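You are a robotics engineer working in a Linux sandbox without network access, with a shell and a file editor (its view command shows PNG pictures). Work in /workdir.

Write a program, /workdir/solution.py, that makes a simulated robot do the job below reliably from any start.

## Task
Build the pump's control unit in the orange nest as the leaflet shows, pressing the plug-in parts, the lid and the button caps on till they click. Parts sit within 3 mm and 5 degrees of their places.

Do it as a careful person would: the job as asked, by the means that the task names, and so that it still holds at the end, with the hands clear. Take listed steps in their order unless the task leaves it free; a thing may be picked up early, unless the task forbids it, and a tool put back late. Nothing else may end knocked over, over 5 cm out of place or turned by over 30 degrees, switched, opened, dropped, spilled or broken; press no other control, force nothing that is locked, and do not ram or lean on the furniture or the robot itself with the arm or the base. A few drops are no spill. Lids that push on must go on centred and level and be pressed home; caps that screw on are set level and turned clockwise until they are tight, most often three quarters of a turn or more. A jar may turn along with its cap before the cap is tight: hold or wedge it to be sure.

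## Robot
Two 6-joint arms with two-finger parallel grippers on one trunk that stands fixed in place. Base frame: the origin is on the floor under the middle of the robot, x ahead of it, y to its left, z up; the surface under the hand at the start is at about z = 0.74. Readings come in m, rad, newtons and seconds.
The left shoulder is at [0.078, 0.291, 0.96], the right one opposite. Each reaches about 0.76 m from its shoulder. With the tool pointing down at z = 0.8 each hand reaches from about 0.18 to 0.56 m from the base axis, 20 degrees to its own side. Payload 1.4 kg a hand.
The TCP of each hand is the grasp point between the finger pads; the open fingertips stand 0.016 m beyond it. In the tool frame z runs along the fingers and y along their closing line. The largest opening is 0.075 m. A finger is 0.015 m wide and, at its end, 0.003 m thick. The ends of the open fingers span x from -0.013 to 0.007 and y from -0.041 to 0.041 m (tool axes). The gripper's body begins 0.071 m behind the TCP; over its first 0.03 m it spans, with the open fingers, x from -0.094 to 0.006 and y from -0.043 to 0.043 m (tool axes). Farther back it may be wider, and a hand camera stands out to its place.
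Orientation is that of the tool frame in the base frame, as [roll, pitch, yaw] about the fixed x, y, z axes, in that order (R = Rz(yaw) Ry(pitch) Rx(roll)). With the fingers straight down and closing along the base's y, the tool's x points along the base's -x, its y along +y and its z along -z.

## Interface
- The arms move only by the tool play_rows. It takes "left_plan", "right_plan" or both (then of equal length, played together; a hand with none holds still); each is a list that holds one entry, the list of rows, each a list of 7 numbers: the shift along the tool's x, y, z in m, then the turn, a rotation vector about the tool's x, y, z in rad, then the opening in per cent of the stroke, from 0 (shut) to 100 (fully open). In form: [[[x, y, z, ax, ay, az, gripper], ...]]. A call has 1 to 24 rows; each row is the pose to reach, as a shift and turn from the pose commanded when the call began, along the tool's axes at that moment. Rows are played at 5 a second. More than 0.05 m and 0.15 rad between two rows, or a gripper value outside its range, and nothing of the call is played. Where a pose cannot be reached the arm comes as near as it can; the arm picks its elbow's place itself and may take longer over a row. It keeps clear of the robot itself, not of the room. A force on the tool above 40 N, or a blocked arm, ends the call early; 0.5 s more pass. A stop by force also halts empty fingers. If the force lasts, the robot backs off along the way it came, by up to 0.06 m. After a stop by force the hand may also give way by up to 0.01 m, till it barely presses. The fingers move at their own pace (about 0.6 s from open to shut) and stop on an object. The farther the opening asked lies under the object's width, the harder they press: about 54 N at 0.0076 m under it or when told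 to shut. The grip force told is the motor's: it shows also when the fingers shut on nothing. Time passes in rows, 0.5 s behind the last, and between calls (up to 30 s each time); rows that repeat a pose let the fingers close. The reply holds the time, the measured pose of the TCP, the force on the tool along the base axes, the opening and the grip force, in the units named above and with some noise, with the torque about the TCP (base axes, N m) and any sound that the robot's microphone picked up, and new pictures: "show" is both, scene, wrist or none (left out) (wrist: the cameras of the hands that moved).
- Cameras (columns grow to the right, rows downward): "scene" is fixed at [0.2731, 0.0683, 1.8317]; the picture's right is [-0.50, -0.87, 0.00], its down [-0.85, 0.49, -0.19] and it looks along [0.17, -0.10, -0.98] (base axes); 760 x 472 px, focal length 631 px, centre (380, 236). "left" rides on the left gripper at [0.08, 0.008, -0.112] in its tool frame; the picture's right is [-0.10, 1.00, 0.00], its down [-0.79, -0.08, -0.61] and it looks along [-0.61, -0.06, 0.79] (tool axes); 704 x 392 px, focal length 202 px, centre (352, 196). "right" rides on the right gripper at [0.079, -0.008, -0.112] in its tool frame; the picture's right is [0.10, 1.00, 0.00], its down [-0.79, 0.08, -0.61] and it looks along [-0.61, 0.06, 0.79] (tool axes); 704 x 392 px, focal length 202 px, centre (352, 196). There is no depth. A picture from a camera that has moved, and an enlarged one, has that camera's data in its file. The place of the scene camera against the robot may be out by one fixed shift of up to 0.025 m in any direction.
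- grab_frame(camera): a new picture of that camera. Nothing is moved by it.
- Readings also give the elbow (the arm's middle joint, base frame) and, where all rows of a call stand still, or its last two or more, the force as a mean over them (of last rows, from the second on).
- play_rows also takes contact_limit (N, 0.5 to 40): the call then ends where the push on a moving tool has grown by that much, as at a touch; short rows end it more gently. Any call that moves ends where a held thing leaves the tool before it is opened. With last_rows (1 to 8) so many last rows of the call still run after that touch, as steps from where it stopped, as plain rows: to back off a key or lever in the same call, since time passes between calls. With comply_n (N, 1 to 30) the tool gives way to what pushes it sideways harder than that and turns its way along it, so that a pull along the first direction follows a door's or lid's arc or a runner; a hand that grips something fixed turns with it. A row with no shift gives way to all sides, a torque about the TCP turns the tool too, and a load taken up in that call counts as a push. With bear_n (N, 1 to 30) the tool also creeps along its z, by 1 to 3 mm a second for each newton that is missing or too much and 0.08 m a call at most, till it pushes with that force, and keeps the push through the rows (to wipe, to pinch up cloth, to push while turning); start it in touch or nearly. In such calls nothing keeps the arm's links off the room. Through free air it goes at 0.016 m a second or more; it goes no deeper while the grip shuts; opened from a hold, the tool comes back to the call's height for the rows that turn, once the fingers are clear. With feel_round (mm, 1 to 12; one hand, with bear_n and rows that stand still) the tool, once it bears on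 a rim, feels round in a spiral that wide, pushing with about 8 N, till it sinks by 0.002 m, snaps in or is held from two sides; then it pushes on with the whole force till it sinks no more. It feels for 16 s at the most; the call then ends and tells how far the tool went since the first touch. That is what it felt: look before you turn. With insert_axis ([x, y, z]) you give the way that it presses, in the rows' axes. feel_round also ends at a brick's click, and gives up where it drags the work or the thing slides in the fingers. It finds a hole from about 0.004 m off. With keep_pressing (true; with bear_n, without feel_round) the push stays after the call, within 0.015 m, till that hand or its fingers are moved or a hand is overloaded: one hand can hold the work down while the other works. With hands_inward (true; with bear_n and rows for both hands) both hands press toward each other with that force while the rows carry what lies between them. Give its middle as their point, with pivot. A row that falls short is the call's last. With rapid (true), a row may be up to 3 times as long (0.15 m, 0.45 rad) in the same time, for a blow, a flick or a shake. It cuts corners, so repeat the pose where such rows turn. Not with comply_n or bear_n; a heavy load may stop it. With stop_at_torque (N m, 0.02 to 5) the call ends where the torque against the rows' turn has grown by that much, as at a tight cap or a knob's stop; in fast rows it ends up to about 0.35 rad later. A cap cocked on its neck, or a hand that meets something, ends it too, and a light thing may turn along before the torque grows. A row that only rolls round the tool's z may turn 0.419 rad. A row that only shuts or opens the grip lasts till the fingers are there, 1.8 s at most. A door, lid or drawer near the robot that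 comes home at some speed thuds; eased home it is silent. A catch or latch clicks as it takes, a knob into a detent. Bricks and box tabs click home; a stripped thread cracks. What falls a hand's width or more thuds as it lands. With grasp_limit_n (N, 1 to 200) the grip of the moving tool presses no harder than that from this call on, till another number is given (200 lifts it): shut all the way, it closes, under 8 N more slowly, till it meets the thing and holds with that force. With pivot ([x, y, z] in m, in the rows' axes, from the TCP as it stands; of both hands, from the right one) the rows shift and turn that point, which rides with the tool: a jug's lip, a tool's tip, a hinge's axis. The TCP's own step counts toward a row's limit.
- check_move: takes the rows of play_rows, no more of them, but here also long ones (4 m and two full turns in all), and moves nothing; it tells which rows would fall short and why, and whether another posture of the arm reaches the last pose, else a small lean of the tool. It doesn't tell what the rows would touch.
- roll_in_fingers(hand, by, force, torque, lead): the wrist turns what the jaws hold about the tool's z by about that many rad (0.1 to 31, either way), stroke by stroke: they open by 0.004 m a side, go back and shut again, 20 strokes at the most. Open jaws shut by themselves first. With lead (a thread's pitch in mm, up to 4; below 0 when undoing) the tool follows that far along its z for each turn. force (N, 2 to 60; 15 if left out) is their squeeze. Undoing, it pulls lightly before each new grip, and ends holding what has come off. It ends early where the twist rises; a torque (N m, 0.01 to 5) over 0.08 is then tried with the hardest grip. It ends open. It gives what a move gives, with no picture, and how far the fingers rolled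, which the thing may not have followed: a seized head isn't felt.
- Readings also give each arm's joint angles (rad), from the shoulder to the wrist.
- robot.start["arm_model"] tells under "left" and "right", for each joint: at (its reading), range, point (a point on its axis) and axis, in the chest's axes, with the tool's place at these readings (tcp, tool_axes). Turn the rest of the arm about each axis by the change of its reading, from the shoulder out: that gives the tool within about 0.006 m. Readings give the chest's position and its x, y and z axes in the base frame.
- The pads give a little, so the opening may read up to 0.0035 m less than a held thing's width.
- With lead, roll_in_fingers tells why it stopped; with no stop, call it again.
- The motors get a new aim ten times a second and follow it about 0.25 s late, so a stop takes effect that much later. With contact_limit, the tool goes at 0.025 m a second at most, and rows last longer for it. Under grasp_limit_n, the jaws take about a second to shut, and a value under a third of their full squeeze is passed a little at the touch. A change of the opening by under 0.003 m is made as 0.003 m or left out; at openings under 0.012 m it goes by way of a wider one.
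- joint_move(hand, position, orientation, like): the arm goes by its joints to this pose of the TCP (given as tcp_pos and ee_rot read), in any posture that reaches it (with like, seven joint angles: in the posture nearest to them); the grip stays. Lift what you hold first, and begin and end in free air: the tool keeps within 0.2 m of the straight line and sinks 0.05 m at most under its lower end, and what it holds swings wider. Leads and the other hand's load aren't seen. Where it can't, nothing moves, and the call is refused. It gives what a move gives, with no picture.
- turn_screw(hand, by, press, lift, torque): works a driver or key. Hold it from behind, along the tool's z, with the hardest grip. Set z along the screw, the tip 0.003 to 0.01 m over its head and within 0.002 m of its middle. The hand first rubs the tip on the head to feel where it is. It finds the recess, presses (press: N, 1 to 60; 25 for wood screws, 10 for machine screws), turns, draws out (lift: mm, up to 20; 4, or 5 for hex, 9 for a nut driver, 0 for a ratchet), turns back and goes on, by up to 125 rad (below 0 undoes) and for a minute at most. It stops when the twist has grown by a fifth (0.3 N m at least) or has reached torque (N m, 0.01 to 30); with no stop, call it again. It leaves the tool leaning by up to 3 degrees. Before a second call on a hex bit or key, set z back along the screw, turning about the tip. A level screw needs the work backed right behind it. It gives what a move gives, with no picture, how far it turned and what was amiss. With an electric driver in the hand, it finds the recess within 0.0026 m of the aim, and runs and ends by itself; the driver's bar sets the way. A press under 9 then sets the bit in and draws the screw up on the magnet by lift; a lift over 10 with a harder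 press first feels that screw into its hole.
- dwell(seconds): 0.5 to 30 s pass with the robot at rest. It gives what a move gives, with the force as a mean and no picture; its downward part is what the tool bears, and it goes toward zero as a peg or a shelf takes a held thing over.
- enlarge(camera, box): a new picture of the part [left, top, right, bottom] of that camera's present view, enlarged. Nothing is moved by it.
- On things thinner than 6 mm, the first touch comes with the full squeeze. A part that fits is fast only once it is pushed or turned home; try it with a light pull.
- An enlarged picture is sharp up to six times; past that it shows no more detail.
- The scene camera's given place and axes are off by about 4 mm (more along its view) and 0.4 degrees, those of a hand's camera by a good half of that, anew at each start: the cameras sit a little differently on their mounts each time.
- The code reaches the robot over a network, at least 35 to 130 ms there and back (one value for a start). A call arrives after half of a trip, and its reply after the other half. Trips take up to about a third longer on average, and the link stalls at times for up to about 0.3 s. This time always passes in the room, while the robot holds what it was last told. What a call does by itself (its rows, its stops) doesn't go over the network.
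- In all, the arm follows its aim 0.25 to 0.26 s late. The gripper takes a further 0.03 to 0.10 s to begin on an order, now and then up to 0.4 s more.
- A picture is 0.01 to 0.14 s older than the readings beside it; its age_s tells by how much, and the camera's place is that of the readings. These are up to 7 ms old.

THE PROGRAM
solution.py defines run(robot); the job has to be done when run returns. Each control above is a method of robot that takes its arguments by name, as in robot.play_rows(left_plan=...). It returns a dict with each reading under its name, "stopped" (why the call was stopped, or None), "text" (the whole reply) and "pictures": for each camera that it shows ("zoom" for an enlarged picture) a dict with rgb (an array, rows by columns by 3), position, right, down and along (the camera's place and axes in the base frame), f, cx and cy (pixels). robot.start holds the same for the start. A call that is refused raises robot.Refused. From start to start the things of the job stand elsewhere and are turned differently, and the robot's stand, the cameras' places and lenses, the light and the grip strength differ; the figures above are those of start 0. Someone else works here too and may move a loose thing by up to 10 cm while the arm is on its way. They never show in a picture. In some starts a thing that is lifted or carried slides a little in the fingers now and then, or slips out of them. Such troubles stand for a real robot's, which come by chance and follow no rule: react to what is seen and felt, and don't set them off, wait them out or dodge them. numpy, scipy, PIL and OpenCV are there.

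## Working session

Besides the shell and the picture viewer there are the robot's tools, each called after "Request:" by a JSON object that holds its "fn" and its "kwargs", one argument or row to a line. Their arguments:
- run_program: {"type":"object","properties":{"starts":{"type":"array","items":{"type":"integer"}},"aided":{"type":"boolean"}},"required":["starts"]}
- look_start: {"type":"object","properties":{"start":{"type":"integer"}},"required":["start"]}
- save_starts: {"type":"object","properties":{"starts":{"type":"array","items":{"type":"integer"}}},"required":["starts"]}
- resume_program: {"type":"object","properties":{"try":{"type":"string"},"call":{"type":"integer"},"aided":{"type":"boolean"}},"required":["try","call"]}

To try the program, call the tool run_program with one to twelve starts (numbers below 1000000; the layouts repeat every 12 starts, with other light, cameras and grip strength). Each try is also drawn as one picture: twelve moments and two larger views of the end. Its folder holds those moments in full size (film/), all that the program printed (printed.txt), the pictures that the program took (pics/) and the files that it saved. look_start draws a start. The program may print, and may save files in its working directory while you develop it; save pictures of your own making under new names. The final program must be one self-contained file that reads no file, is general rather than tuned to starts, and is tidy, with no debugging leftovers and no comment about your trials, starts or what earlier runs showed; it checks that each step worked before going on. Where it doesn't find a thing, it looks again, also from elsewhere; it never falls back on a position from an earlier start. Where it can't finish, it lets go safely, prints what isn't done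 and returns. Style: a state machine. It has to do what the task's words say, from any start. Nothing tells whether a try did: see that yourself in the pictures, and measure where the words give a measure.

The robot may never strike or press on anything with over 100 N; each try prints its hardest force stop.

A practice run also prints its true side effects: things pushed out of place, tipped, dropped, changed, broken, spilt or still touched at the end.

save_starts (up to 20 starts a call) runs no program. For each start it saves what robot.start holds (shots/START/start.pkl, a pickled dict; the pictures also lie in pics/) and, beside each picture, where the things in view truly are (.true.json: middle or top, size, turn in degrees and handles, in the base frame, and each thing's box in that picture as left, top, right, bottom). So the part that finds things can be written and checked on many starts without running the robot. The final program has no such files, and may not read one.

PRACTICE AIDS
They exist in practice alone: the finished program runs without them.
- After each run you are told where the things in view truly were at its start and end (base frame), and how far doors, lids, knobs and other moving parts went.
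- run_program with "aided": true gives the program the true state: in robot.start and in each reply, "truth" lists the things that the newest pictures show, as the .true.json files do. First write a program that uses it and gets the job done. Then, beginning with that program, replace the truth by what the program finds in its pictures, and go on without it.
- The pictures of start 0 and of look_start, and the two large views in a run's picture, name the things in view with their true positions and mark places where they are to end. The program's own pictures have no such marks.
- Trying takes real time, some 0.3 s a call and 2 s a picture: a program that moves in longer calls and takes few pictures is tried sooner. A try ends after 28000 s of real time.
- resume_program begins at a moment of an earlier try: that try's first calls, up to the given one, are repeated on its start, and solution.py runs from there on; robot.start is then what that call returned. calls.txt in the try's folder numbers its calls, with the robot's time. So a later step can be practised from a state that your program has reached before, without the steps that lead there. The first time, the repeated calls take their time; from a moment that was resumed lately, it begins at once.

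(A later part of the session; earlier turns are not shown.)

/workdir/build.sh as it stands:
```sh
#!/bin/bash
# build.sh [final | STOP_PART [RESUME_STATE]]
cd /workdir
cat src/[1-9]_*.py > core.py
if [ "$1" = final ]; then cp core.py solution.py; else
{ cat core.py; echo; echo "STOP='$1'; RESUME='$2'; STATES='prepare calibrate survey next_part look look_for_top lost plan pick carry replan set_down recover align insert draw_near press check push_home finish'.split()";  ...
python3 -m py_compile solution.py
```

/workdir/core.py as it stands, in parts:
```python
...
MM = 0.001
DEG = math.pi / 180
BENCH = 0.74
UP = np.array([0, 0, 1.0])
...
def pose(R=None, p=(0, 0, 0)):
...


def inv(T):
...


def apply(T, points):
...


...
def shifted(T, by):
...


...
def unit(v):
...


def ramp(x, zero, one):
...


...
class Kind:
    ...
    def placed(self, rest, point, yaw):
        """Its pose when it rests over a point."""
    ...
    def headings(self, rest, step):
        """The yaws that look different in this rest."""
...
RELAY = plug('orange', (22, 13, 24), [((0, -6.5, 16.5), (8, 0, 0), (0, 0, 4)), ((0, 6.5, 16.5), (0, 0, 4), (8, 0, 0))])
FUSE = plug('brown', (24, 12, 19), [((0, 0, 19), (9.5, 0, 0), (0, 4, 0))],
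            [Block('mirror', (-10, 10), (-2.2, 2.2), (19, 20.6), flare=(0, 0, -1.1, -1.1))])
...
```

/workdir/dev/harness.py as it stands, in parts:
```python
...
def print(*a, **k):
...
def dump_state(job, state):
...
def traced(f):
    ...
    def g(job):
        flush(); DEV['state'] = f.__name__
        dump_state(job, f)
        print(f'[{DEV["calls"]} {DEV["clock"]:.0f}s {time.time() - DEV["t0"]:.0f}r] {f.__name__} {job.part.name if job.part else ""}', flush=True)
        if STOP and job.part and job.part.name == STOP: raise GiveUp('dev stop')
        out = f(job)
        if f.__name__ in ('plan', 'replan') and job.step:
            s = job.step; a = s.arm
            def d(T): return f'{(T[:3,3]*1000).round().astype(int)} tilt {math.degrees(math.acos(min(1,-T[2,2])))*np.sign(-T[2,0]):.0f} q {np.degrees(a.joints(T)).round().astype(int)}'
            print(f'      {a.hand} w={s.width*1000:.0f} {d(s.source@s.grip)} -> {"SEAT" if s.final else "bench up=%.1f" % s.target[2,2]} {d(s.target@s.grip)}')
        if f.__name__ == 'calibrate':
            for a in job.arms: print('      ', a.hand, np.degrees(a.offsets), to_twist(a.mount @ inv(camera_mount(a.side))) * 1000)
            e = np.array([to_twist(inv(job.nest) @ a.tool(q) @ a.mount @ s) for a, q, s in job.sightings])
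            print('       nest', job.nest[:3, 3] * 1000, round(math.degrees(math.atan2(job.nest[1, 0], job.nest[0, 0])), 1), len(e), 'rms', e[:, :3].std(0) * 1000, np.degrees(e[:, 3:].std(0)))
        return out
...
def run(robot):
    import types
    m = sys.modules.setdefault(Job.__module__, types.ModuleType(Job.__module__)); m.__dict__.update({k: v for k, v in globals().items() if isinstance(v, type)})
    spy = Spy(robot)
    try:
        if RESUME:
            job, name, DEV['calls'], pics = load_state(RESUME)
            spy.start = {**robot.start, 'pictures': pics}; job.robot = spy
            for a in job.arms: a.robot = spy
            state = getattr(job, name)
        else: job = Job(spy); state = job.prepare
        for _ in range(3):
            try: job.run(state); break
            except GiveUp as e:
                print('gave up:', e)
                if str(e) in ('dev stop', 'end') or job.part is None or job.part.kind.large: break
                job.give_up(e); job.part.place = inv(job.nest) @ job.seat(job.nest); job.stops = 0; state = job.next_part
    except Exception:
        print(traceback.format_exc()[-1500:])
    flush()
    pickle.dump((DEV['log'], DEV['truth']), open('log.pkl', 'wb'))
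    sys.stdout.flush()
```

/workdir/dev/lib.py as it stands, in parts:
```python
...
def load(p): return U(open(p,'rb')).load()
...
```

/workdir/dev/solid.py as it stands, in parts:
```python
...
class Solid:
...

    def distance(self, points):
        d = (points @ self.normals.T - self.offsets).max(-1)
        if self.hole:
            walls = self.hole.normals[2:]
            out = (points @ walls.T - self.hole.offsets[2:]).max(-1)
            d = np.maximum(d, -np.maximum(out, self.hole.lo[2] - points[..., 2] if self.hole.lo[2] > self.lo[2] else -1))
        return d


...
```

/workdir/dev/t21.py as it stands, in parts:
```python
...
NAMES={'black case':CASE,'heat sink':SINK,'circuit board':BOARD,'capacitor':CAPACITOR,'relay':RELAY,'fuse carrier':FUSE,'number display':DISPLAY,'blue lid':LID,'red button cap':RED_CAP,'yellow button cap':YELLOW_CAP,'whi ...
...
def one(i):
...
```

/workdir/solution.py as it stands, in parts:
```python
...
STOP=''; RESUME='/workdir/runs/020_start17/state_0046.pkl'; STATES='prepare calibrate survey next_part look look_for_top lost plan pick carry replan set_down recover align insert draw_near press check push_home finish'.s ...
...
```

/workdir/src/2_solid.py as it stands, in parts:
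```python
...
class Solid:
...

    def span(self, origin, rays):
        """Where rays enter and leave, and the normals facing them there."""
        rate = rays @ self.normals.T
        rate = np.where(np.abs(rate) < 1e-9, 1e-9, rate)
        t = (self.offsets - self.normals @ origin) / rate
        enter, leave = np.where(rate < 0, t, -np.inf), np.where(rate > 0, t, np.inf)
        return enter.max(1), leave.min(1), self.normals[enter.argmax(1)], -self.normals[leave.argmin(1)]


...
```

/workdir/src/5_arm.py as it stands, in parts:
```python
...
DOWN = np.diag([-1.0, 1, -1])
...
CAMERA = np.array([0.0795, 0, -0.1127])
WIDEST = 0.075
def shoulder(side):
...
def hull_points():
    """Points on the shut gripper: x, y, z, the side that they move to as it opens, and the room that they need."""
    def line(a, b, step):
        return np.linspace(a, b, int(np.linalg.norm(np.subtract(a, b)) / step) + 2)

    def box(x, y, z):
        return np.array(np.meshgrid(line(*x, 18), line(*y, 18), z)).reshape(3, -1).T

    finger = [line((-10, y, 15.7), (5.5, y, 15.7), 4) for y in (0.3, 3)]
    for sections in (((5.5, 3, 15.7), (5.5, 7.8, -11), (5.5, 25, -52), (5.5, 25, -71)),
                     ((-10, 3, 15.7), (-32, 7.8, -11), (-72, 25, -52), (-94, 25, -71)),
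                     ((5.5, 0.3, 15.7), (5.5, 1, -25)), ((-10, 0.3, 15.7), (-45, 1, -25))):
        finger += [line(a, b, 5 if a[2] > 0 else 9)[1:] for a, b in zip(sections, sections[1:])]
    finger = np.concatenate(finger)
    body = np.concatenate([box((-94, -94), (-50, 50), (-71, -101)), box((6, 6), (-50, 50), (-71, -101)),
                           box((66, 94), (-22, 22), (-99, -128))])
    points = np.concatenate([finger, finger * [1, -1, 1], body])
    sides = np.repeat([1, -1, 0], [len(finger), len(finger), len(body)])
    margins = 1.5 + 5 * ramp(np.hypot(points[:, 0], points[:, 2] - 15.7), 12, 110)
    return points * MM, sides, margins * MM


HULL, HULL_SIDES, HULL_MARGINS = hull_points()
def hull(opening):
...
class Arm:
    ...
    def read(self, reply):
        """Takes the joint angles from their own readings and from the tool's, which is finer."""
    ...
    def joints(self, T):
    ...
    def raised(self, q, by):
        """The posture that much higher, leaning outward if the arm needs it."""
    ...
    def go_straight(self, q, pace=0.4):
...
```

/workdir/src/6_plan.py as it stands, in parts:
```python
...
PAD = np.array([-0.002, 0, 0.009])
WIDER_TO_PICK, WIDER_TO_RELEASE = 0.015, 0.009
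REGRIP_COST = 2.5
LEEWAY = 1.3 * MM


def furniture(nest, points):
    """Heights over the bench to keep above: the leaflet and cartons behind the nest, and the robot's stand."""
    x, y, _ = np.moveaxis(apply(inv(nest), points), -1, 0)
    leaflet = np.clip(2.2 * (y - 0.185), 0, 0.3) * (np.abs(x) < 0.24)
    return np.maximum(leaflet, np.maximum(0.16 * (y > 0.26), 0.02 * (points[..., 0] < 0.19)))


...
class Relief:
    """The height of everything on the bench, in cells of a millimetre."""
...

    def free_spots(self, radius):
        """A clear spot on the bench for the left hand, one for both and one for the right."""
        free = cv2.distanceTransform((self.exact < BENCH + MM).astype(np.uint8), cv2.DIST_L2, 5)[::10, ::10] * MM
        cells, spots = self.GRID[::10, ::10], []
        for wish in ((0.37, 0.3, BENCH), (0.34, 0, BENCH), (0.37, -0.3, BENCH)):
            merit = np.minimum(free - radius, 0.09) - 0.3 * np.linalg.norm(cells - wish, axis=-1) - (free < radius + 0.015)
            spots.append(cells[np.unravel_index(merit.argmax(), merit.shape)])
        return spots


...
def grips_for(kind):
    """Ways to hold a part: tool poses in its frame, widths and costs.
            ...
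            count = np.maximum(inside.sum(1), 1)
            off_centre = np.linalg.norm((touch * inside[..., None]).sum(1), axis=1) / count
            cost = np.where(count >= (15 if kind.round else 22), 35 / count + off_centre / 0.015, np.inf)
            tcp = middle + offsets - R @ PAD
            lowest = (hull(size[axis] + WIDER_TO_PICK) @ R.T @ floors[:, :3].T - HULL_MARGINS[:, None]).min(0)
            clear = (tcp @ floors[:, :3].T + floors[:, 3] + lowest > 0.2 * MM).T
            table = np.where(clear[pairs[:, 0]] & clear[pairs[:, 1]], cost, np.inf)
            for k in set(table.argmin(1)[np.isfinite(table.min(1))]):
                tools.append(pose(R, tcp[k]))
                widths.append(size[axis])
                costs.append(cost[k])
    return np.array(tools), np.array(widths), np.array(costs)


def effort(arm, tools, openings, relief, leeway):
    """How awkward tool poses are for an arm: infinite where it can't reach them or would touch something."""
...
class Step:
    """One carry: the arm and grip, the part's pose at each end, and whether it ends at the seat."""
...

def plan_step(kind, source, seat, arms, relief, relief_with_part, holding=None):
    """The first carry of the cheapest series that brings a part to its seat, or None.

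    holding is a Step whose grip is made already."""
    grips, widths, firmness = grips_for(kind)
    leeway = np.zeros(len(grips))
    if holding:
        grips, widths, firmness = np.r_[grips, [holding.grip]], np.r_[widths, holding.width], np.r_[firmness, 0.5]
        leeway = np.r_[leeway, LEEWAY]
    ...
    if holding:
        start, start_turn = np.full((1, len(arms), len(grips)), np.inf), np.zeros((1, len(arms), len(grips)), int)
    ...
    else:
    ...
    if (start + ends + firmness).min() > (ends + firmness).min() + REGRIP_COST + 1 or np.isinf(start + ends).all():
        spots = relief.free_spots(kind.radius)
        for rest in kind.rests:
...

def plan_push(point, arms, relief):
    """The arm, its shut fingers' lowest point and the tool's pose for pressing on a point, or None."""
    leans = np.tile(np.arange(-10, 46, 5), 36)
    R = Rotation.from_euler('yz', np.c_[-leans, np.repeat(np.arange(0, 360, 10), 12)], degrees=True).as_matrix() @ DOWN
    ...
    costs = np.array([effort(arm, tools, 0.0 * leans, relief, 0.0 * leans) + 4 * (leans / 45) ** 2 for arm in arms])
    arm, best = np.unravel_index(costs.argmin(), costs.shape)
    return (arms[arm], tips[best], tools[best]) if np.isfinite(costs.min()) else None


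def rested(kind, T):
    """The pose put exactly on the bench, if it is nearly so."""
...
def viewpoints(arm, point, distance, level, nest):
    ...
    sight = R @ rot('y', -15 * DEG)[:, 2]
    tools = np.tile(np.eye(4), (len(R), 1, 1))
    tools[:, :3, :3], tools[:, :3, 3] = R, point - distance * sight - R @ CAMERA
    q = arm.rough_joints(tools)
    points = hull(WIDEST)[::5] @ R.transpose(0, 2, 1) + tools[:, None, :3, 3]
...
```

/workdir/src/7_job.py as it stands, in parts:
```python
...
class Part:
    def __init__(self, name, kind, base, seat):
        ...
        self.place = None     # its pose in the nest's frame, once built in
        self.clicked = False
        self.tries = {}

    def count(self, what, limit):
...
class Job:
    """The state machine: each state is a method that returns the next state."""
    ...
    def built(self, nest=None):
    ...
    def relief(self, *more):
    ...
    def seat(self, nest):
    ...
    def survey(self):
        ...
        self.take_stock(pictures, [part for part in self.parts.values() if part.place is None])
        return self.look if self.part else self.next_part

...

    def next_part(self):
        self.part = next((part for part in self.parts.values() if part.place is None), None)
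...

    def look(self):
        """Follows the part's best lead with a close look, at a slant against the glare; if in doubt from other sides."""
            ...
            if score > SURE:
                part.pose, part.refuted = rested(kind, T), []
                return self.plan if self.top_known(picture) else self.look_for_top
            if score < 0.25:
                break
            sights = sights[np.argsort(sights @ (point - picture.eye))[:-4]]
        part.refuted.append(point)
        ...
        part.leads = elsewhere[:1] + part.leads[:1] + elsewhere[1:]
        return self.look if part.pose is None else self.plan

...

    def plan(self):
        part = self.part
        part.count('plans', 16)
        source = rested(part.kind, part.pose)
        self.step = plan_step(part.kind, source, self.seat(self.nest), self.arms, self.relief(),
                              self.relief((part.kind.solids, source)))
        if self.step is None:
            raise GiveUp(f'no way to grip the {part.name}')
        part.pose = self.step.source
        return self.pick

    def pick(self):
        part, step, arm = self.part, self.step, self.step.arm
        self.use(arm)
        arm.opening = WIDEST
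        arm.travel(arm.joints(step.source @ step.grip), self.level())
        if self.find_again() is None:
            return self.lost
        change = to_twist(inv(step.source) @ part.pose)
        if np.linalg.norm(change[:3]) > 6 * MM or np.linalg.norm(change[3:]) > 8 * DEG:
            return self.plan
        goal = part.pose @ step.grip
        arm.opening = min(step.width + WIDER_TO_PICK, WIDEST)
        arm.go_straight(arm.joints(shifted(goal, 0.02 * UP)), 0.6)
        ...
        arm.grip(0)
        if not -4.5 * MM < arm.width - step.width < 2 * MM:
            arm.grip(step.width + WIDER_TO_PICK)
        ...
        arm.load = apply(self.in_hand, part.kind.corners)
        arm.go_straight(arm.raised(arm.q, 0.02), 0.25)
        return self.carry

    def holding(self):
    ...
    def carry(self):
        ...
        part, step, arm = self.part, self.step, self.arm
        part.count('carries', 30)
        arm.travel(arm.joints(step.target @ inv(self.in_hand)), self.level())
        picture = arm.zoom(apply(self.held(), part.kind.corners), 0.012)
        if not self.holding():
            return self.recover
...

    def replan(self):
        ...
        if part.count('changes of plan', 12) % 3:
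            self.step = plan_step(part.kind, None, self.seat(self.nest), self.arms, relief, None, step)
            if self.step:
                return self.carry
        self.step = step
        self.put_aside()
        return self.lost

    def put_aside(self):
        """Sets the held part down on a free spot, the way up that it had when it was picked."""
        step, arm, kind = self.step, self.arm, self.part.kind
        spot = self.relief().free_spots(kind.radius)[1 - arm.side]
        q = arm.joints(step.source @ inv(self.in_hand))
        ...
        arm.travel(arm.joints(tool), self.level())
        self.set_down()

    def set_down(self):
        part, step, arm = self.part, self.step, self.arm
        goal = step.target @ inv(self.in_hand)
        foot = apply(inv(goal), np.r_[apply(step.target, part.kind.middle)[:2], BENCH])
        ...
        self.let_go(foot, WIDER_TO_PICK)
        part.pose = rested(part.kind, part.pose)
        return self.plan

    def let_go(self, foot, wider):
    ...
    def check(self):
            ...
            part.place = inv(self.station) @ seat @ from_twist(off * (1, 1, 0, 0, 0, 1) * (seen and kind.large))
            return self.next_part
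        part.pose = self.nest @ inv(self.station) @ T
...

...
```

```bash
cd /workdir
python3 - <<'EOF'
p='src/5_arm.py';s=open(p).read()
s=s.replace('''    body = np.concatenate([box((-94, -94), (-50, 50), (-71, -101)), box((6, 6), (-50, 50), (-71, -101)),
                           box((66, 94), (-22, 22), (-99, -128))])''','''    body = np.concatenate([box((x, x), (-50, 50), (-71, -101)) for x in (-94, 6)]
                          + [box((x, x), (-23, 23), z) for x, z in ((89, -105), (101, -122), (70, -120))])''')
s=s.replace("margins = 1.5 + 5 * ramp(","margins = 1.5 + 4 * ramp(")
s=s.replace("np.meshgrid(line(*x, 18), line(*y, 18), z)","np.meshgrid(x, line(*y, 12), z)")
s=s.replace("box((x, x), ","box(x, ")
open(p,'w').write(s)

p='src/2_solid.py';s=open(p).read()
s=s.replace('''    def span(self, origin, rays):''','''    def distance(self, points):
        """About how far outside it points are."""
        outside = (points @ self.normals.T - self.offsets).max(-1)
        if self.hole:
            outside = np.maximum(outside, (self.hole.offsets - points @ self.hole.normals.T)[..., 2:].min(-1))
        return outside

    def span(self, origin, rays):''')
open(p,'w').write(s)

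p='src/6_plan.py';s=open(p).read()
s=s.replace('''    """Heights over the bench to keep above: the leaflet and cartons behind the nest, and the robot's stand."""''','''    """Heights over the bench to keep above: the leaflet and cartons behind the nest, and the bench's edges."""''')
s=s.replace("0.02 * (points[..., 0] < 0.19)))","0.02 * ((points[..., 0] < 0.19) | (np.abs(x) > 0.67))))")
s=s.replace('''    def free_spots(self, radius):
        """A clear spot on the bench for the left hand, one for both and one for the right."""''','''    def free_spots(self, radius, wishes):
        """A clear spot on the bench near each wished one."""''')
s=s.replace('''        for wish in ((0.37, 0.3, BENCH), (0.34, 0, BENCH), (0.37, -0.3, BENCH)):
            merit = np.minimum(free - radius, 0.09) - 0.3 * np.linalg.norm(cells - wish, axis=-1) - (free < radius + 0.015)
''','''        for wish in wishes:
            merit = np.minimum(free - radius, 0.09) - 0.3 * np.linalg.norm(cells[..., :2] - wish, axis=-1)
            reach = np.hypot(cells[..., 0] - shoulder(1)[0], np.abs(cells[..., 1]) - shoulder(1)[1])
            merit -= 2 * (free < radius + 0.015) + (np.abs(reach - 0.36) > 0.14)
''')
s=s.replace("spots = relief.free_spots(kind.radius)","spots = relief.free_spots(kind.radius, REGRIP_SPOTS)")
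s=s.replace("LEEWAY = 1.3 * MM\n","LEEWAY = 1.3 * MM\nREGRIP_SPOTS = ((0.37, 0.3), (0.34, 0), (0.37, -0.3))\n")
s=s.replace('''                tools.append(pose(R, tcp[k]))
                widths.append(size[axis])
                costs.append(cost[k])
''','''                points = np.array([hull(size[axis] + wider) for wider in (WIDER_TO_PICK, WIDER_TO_RELEASE)]) @ R.T + tcp[k]
                if all((solid.distance(points) > np.minimum(HULL_MARGINS, 4 * MM)).all() for solid in kind.solids):
                    tools.append(pose(R, tcp[k]))
                    widths.append(size[axis])
                    costs.append(cost[k])
''')
a=s.index("def plan_step");b=s.index("def plan_push")
s=s[:a]+'''def grip_costs(kind, poses, arms, relief, holding=None, inserting=False):
    """For poses of a part that rest alike: the costs by pose, arm and grip, and which of its turns gives them."""
    grips, widths, _ = grips_with(kind, holding)
    up = (poses[0] @ kind.turns[:, None] @ grips)[..., 2, :]
    low = up[..., 3] + (up[..., :3] @ HULL[::7].T).min(-1)
    turn, grip = np.nonzero((np.abs(up[..., 1]) < 0.2) & (up[..., 2] < -0.4) & (low > BENCH))
    tools = (poses[:, None] @ kind.turns[turn] @ grips[grip]).reshape(-1, 4, 4)
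    openings = np.tile(np.minimum(widths[grip] + (WIDER_TO_RELEASE if inserting else WIDER_TO_PICK), WIDEST), len(poses))
    leeway = np.tile(LEEWAY * (grip == len(grips_for(kind)[0])), len(poses))
    tilt, sight = np.arccos(np.clip(-tools[:, 2, :3] @ np.array([UP, unit(PAD - CAMERA)]).T, -1, 1)).T
    extra = inserting * (7 * (tilt / (45 * DEG)) ** 2 + 1.5 * (sight / (70 * DEG)) ** 2)
    costs = np.full((len(poses), len(arms), len(kind.turns), len(grips)), np.inf, np.float32)
    for k, arm in enumerate(arms):
        costs[:, k, turn, grip] = (effort(arm, tools, openings, relief, leeway) + extra).reshape(len(poses), -1)
    return costs.min(2), costs.argmin(2)


def grips_with(kind, holding):
    """The grips for a part, and last the one that holds it now, if any."""
    if holding is None:
        return grips_for(kind)
    return [np.concatenate([known, [made]]) for known, made in zip(grips_for(kind), (holding.grip, holding.width, 0.5))]


def plan_step(kind, source, seat, arms, relief, holding=None):
    """The first carry of the cheapest series that brings a part to its seat, or None.

    holding is a Step whose grip is made already."""
    grips, widths, firmness = grips_with(kind, holding)
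    start, start_turn = grip_costs(kind, source[None], arms, relief, holding)
    if holding:
        start[:], start_turn[:] = np.inf, 0
        start[0, arms.index(holding.arm), -1] = 0
    targets, (ends, turns) = seat[None], grip_costs(kind, seat[None], arms, relief, holding, True)
    onward = np.zeros(1)
    if not (start + ends + firmness).min() < (ends + firmness).min() + REGRIP_COST + 1:
        spots = relief.free_spots(kind.radius, REGRIP_SPOTS)
        for rest in kind.rests:
            poses = np.array([kind.placed(rest, spot, yaw) for spot in spots for yaw in kind.headings(rest, 20 * DEG)])
            costs, best = grip_costs(kind, poses, arms, relief, holding)
            targets, ends, turns = np.r_[targets, poses], np.r_[ends, costs], np.r_[turns, best]
        onward = np.r_[0, np.full(len(targets) - 1, np.inf)]
        for _ in range(5):
            carried = (ends + onward[:, None, None]).min(0) + firmness
            if holding:
                carried[:, -1] = np.inf
            onward[1:] = REGRIP_COST + (ends[1:] + carried).min((1, 2))
    total = start + firmness + ends + onward[:, None, None]
    target, arm, grip = np.unravel_index(total.argmin(), total.shape)
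    if np.isinf(total[target, arm, grip]):
        return None
    return Step(arms[arm], grips[grip], widths[grip], source @ kind.turns[start_turn[0, arm, grip]],
                targets[target] @ kind.turns[turns[target, arm, grip]], target == 0)


def leaning_tools(step):
    """Tool orientations with a level closing line, and the lowest point of the fingertips in each."""
    leans, yaws = np.array(list(itertools.product(range(-10, 57, step), range(0, 360, step)))).T
    R = Rotation.from_euler('yz', np.c_[-leans, yaws], degrees=True).as_matrix() @ DOWN
    return R, np.outer(np.clip(leans, -6, 5), (MM, 0, 0)) + (0, 0, 15.7 * MM)


def poses_of(R, points):
    T = np.tile(np.eye(4), (len(R), 1, 1))
    T[:, :3, :3], T[:, :3, 3] = R, points
    return T


def plan_pinch(kind, source, arms, relief):
    """A Step without a target that just takes hold of a part, even askew, or None. The relief includes the part."""
    R, tips = leaning_tools(3)
    best = (np.inf, None)
    for (_, middle, size), arm, rise in itertools.product(kind.holds, arms, (-4, -1, 2)):
        middle, sides = apply(source, np.array(middle) * MM), source[:3, :3] * size * MM
        widths = np.abs(R[:, :, 1] @ sides).sum(1)
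        tools = poses_of(R, middle + rise * MM * UP - R[:, :, 2] * (1, 1, 0) * 0.009 - UP * (R[:, 2] * tips).sum(1)[:, None])
        costs = effort(arm, tools, widths + WIDER_TO_PICK, relief, 0 * widths) + 0.3 * rise
        costs += 4 * np.abs(R[:, :, 1] @ source[:3, :3]).sum(1) + np.where(widths + WIDER_TO_PICK > WIDEST, np.inf, 0)
        k = costs.argmin()
        if costs[k] < best[0]:
            best = costs[k], Step(arm, inv(source) @ tools[k], widths[k], source, None, False)
    return best[1]


'''+s[b:]
a=s.index("    leans = np.tile(np.arange(-10, 46, 5), 36)");b=s.index("    arm, best = np.unravel_index(costs.argmin()")
s=s[:a]+'''    R, tips = leaning_tools(5)
    tools, zeros = poses_of(R, point - (R @ tips[..., None])[..., 0]), np.zeros(len(R))
    costs = np.array([effort(arm, tools, zeros, relief, zeros) + 12 * (1 + R[:, 2, 2]) for arm in arms])
'''+s[b:]
s=s.replace('''    tools = np.tile(np.eye(4), (len(R), 1, 1))
    tools[:, :3, :3], tools[:, :3, 3] = R, point - distance * sight - R @ CAMERA
''','''    tools = poses_of(R, point - distance * sight - R @ CAMERA)
''')
open(p,'w').write(s)

p='src/7_job.py';s=open(p).read()
s=s.replace('''        self.clicked = False
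''','''        self.clicked = False
        self.vetted = False   # whether it is known to be within reach at its turn
''')
s=s.replace("return self.look if self.part else self.next_part","return self.choose")
a=s.index("    def next_part(self):");b=s.index("    def look(self):")
s=s[:a]+'''    def choose(self):
        """First all parts are found, then those are fetched that the work will put out of reach, then the next is built in."""
        left = [part for part in self.parts.values() if part.place is None]
        if not left:
            return self.finish
        for self.part in left:
            if self.part.pose is None and (self.part is left[0] or self.part.leads and self.part.tries.get('looks', 0) < 4):
                return self.look
        for turn, self.part in enumerate(left):
            if self.part.pose is not None and not self.part.vetted:
                self.part.vetted = True
                if turn and not self.within_reach(left[:turn], left[turn + 1:]):
                    return self.fetch
        self.part = left[0]
        return self.plan

    def within_reach(self, earlier, later):
        """Whether the part can be gripped once the earlier ones are built in."""
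        def final(part):
            return final(self.parts[part.base]) @ part.seat if part.base in self.parts else self.nest @ part.seat

        bodies = [(part.kind.solids, final(part)) for part in earlier]
        bodies += [(part.kind.solids, part.pose) for part in later if part.pose is not None]
        return grip_costs(self.part.kind, self.part.pose[None], self.arms, Relief(self.nest, self.built() + bodies))[0].min() < 8

'''+s[b:]
s=s.replace('''                part.pose, part.refuted = rested(kind, T), []
                return self.plan if self.top_known''','''                part.pose, part.refuted, part.vetted = rested(kind, T), [], False
                return self.choose if self.top_known''')
s=s.replace("return self.look if part.pose is None else self.plan","return self.choose")
s=s.replace('''                    break
        return self.plan

    def find_again''','''                    break
        return self.choose

    def find_again''')
s=s.replace("return self.next_part","return self.choose")
a=s.index("    def plan(self):");b=s.index("    def pick(self):")
s=s[:a]+'''    def plan(self):
        part = self.part
        part.count('plans', 16)
        self.step = plan_step(part.kind, rested(part.kind, part.pose), self.seat(self.nest), self.arms, self.relief())
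        if self.step is None:
            return self.fetch
        part.pose = self.step.source
        return self.pick

    def fetch(self):
        """Plans to bring the part nearer in any grip, or first a neighbour that is in the way."""
        part, here = self.part, self.part.pose[:3, 3]
        part.count('fetches', 6)
        others = sorted((other for other in self.parts.values() if other.place is None and other.pose is not None),
                        key=lambda other: np.linalg.norm(other.pose[:3, 3] - here) - other.kind.radius * (other is not part) + (other is not part))
        for self.part in others[:5]:
            self.step = plan_pinch(part.kind, part.pose, self.arms, self.relief((part.kind.solids, part.pose)))
            if self.step:
                part.vetted = self.part is part
                return self.pick if self.part is part else self.fetch
        return self.choose

'''+s[b:]
s=s.replace('''np.linalg.norm(change[3:]) > 8 * DEG:
            return self.plan''','''np.linalg.norm(change[3:]) > 8 * DEG:
            part.vetted = False
            return self.choose''')
s=s.replace("        if not -4.5 * MM < arm.width - step.width < 2 * MM:","        if not self.holding() or step.target is not None and not -4.5 * MM < arm.width - step.width < 2 * MM:")
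s=s.replace('''        arm.go_straight(arm.raised(arm.q, 0.02), 0.25)
        return self.carry
''','''        arm.go_straight(arm.raised(arm.q, 0.02), 0.25)
        return self.carry
''')
s=s.replace('''        part.count('carries', 30)
''','''        part.count('carries', 30)
        if step.target is None:
            return self.put_aside
''')
s=s.replace("plan_step(part.kind, None, self.seat(self.nest), self.arms, relief, None, step)","plan_step(part.kind, step.source, self.seat(self.nest), self.arms, relief, step)")
s=s.replace('''        self.step = step
        self.put_aside()
        return self.lost
''','''        self.step = step
        return self.put_aside
''')
s=s.replace("spot = self.relief().free_spots(kind.radius)[1 - arm.side]","spot = self.relief().free_spots(kind.radius, [(0.46, 0.4 * arm.side)])[0]")
s=s.replace('''        self.set_down()

    def set_down''','''        self.set_down()
        self.part.leads, self.part.pose = [np.r_[apply(self.part.pose, kind.middle)[:2], BENCH]], None
        return self.look

    def set_down''')
s=s.replace('''        part.pose = rested(part.kind, part.pose)
        return self.plan
''','''        part.pose = rested(part.kind, part.pose)
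        return self.choose
''')
open(p,'w').write(s)
p='build.sh';s=open(p).read()
s=s.replace("next_part","choose").replace("draw_near","fetch put_aside");open(p,'w').write(s)
p='dev/harness.py';s=open(p).read()
s=s.replace("job.next_part","job.choose").replace("if f.__name__ in ('plan', 'replan') and job.step:","if f.__name__ in ('plan', 'replan') and job.step and job.step.target is not None:")
s=s.replace("        dump_state(job, f)\n","        if f.__name__ != 'choose': dump_state(job, f)\n").replace("if STOP and job.part and job.part.name == STOP:","if STOP and f.__name__ == 'plan' and job.part.name == STOP:")
open(p,'w').write(s)
EOF
./build.sh; cd dev; cat > t7.py <<'EOF'
from t21 import *
class R: start=pickle.load(open('/workdir/shots/0/start.pkl','rb'))
def truth_pose(k,t):
    rest=k.rests[1 if t['tilt']>45 else 0]
    return k.placed(rest,(*t['centre'][:2],BENCH),t['yaw']*DEG+(np.pi if k in(RELAY,FUSE) else 0))
FIT={r[0]:r[1] for r in pickle.load(open('/workdir/v/Rall.pkl','rb'))}
def setup(s):
    job=Job(R)
    for i,(s2,n,t,pic,f,nest) in enumerate(D):
        if s2!=s: continue
        job.nest=nest;k=NAMES[n]
        p=next((p for p in job.parts.values() if p.kind is k and p.pose is None),None)
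        if p: p.pose=rested(k,FIT[i]) if 'cap' not in n or 'capa' in n else truth_pose(k,t)
    return job
def simulate(job,tag):
    line='';last=None
    def d(a,T): return f'{math.degrees(math.acos(min(1,-T[2,2])))*np.sign(-T[2,0]):.0f}/e{np.degrees(a.joints(T))[2]:.0f}'
    state=job.choose
    try:
      while state!=job.finish:
        state=state()
        if state==job.look: job.part.place=np.eye(4);state=job.choose;line+='?'
        if state==job.pick:
            p,st=job.part,job.step;a=st.arm
            if p is not last: line+=' | '+p.name[:4]+':'
            last=p;far=f'[{d(a,st.source@st.grip)}]' if a.joints(st.source@st.grip)[2]<45*DEG or st.target is None else ''
            if st.target is None:
                spot=job.relief().free_spots(p.kind.radius,[(0.46,0.4*a.side)])[0];line+=f' FETCH {a.hand[0]}{st.width*1000:.0f}{far}'
                p.pose=shifted(p.pose,(spot-apply(p.pose,p.kind.middle))*(1,1,0));p.vetted=False
            else:
                line+=f' {a.hand[0]}{st.width*1000:.0f}{far}'+(f'>{d(a,st.target@st.grip)}' if st.final else '');p.pose=st.target
                if st.final: p.place=inv(job.nest)@job.seat(job.nest)
            state=job.choose
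    except GiveUp as e: line+=f' GAVE UP {e} {(job.part.pose[:2,3]*1000).round()}'
    return f'{tag}{line}'
def layout(s): return simulate(setup(s),s)
if __name__=='__main__':
    with mp.Pool(2) as p: print('\n'.join(p.map(layout,[int(a) for a in sys.argv[1:]] or range(12,24))))
EOF
time OMP_NUM_THREADS=1 python3 t7.py
```

```text
12 | case: l3>0/e66 | heat: l14 l60>-0/e57 | boar: l20 l20>-5/e68 | capa: l20 l20>-0/e55 | rela: l22 l22>5/e63 | fuse: r24[50/e38] r24 l12>-5/e50 | disp: r40 l40 l22>-10/e53 | lid: r48[25/e45] l30>-10/e51 | red : l16>0/e60 | yell: r16[50/e36] l16>0/e66 | firs: r16 l16>0/e58 | seco: r16>25/e50
13 | case: l3 l3>0/e49 | heat: l60 l60>5/e49 | boar: l25>15/e55 | capa: l20 l20>-10/e53 | rela: r22 l22>5/e50 | fuse: r19 l24 l24>25/e54 | disp: r40 l22>-15/e48 | lid: FETCH r30[26/e54] FETCH r30[-1/e117] FETCH r30[-1/e117] FETCH r30[-1/e117] FETCH r30[-1/e117] FETCH r30[-1/e117] GAVE UP too many fetches for the lid [ 370. -290.]
14 | case: l3>10/e46 | heat: l60 l60>-5/e56 | boar: l25>20/e45 | capa: r20 r20>-0/e57 | rela: r22 l22>20/e67 | fuse: r24 r12>-10/e54 | disp: r40 l22>-25/e47 | lid: r48 l48>25/e40 | red : r16>25/e54 | yell: r16>20/e49 | firs: r16>-15/e51 | seco: r16>-5/e53
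15 | case: l3>-0/e83 | heat: l60>0/e55 | boar: l20>10/e57 | capa: r20 l20>5/e53 | rela: r22 r22 l13>-5/e82 | fuse: r19 r24 l12>-5/e50 | disp: l40 l22>-10/e53 | lid: r48[25/e43] l30>-10/e51 | red : l16>0/e60 | yell: r16 l16>0/e66 | firs: r16 l16>0/e58 | seco: r16>25/e51
16 | case: l3>0/e66 | heat: l14>20/e82 | boar: l25 l20>-5/e68 | capa: l30 l20 l20>0/e55 | rela: r24 r22 l13>-5/e81 | fuse: r24 l12>-5/e50 | disp: l40 l22>-10/e53 | lid: r30 l30>-10/e51 | red : l16>0/e60 | yell: r16 l16>0/e66 | firs: r16 l16>0/e58 GAVE UP too many fetches for the second white cap [ 735. -160.]
17 | lid: FETCH r48[41/e60] | case: l3>-0/e69 | heat: l60>-5/e47 | boar: l25 l20>-5/e48 | capa: l20 l20>-5/e54 | rela: l24 l22 l13>0/e63 | fuse: l24 l24>25/e58 | disp: r40 r40 l40>20/e46 | lid: r48 l48>25/e58 | red : l16>-20/e60 | yell: l16>-5/e54 | firs: l16>-5/e51 | seco: l16>-10/e52
18 | case: r3>10/e58 | heat: l60>30/e52 | boar: l20 r20>-20/e73 | capa: l20 r20>-5/e70 | rela: r24 l22 r13>10/e53 | fuse: r24 r12>-5/e59 | disp: r40 r22>-15/e48 | lid: r48>20/e46 | red : r16[35/e45] r16>-10/e52 | yell: r16>-5/e51 | firs: r16>-20/e62 | seco: r16>0/e63
19 | lid: FETCH r49[32/e54] | disp: FETCH r40[56/e32] | case: l3>0/e66 | heat: l60>0/e55 | boar: l20>25/e69 | capa: r20 l20>0/e62 | rela: r22 l13>-5/e82 | fuse: l24 l24 l12>-5/e51 | disp: r40 l22>-10/e54 | lid: r48 l30>-10/e51 | red : r16 l16>0/e61 | yell: r16 l16>0/e66 | firs: l16>-15/e64 | seco: l16>0/e55
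20 | disp: FETCH r43[53/e52] | case: l3 l3>-10/e60 | heat: l14>20/e50 | boar: l20 l20>-25/e46 | capa: r30 l20>-40/e58 | rela: r22 l13>-10/e55 | fuse: r19 l24 l24>35/e51 | disp: r40 l40>30/e51 | lid: FETCH r30[23/e57] FETCH r30[-1/e99] FETCH r30[-1/e99] FETCH r30[-1/e99] FETCH r30[-1/e99] FETCH r30[-1/e99] GAVE UP too many fetches for the lid [ 350. -470.]
21 | seco: FETCH l5[41/e58] | case: l3>10/e84 | heat: l60>-0/e66 | boar: l25 l20>-5/e74 | capa: l20 l20>-5/e63 | rela: r22 l13>0/e84 | fuse: l24 l12>5/e52 | disp: r40 r40 l22>-5/e56 | lid: r30 l30>-5/e54 | red : l16>25/e80 | yell: r16[50/e42] l16>0/e65 | firs: r16 l16>0/e69 | seco: l16>0/e64
22 | capa: FETCH l27[47/e53] | case: l3>0/e65 | heat: l14 l60>-0/e56 | boar: l20>-5/e68 | capa: l30 l20 l20>0/e54 | rela: l22 l13>-5/e81 | fuse: l24 l12>-5/e49 | disp: r40 l22>-10/e52 | lid: r48 l30>-10/e50 | red : r16 l16>0/e60 | yell: r16 l16>0/e65 | firs: r16 l16>0/e60 | seco: r16[50/e39] l16>0/e53
23 | lid: FETCH r48[47/e60] | case: l3>0/e77 | heat: l60>20/e64 | boar: l25 l20>-5/e74 | capa: r20 l20>0/e65 | rela: r22 l13>0/e84 | fuse: r24 l24 l12>5/e52 | disp: r40 r40 l22>-5/e56 | lid: r48 l30>-5/e54 | red : l16>0/e70 | yell: r16 l16>0/e65 | firs: r16 l16>0/e69 | seco: l16>-5/e64
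real	1m33.763s
user	2m54.666s
sys	0m7.205s
```

```bash
cd /workdir; ls; wc -l src/*.py; cat build.sh
```

```text
__pycache__
build.sh
core.py
dev
pics
runs
shots
solution.py
src
start0
v
   81 src/1_geo.py
  161 src/2_solid.py
  140 src/3_parts.py
  301 src/4_vision.py
  350 src/5_arm.py
  241 src/6_plan.py
  670 src/7_job.py
 1944 total
#!/bin/bash
# build.sh [final | STOP_PART [RESUME_STATE]]
cd /workdir
cat src/[1-9]_*.py > core.py
if [ "$1" = final ]; then cp core.py solution.py; else
{ cat core.py; echo; echo "STOP='$1'; RESUME='$2'; STATES='prepare calibrate survey choose look look_for_top lost plan pick carry replan set_down recover align insert fetch put_aside press check push_home finish'.split()"; [ -n "$EXP" ] && cat dev/$EXP.py; cat dev/harness.py; } > solution.py; fi
python3 -m py_compile solution.py
```

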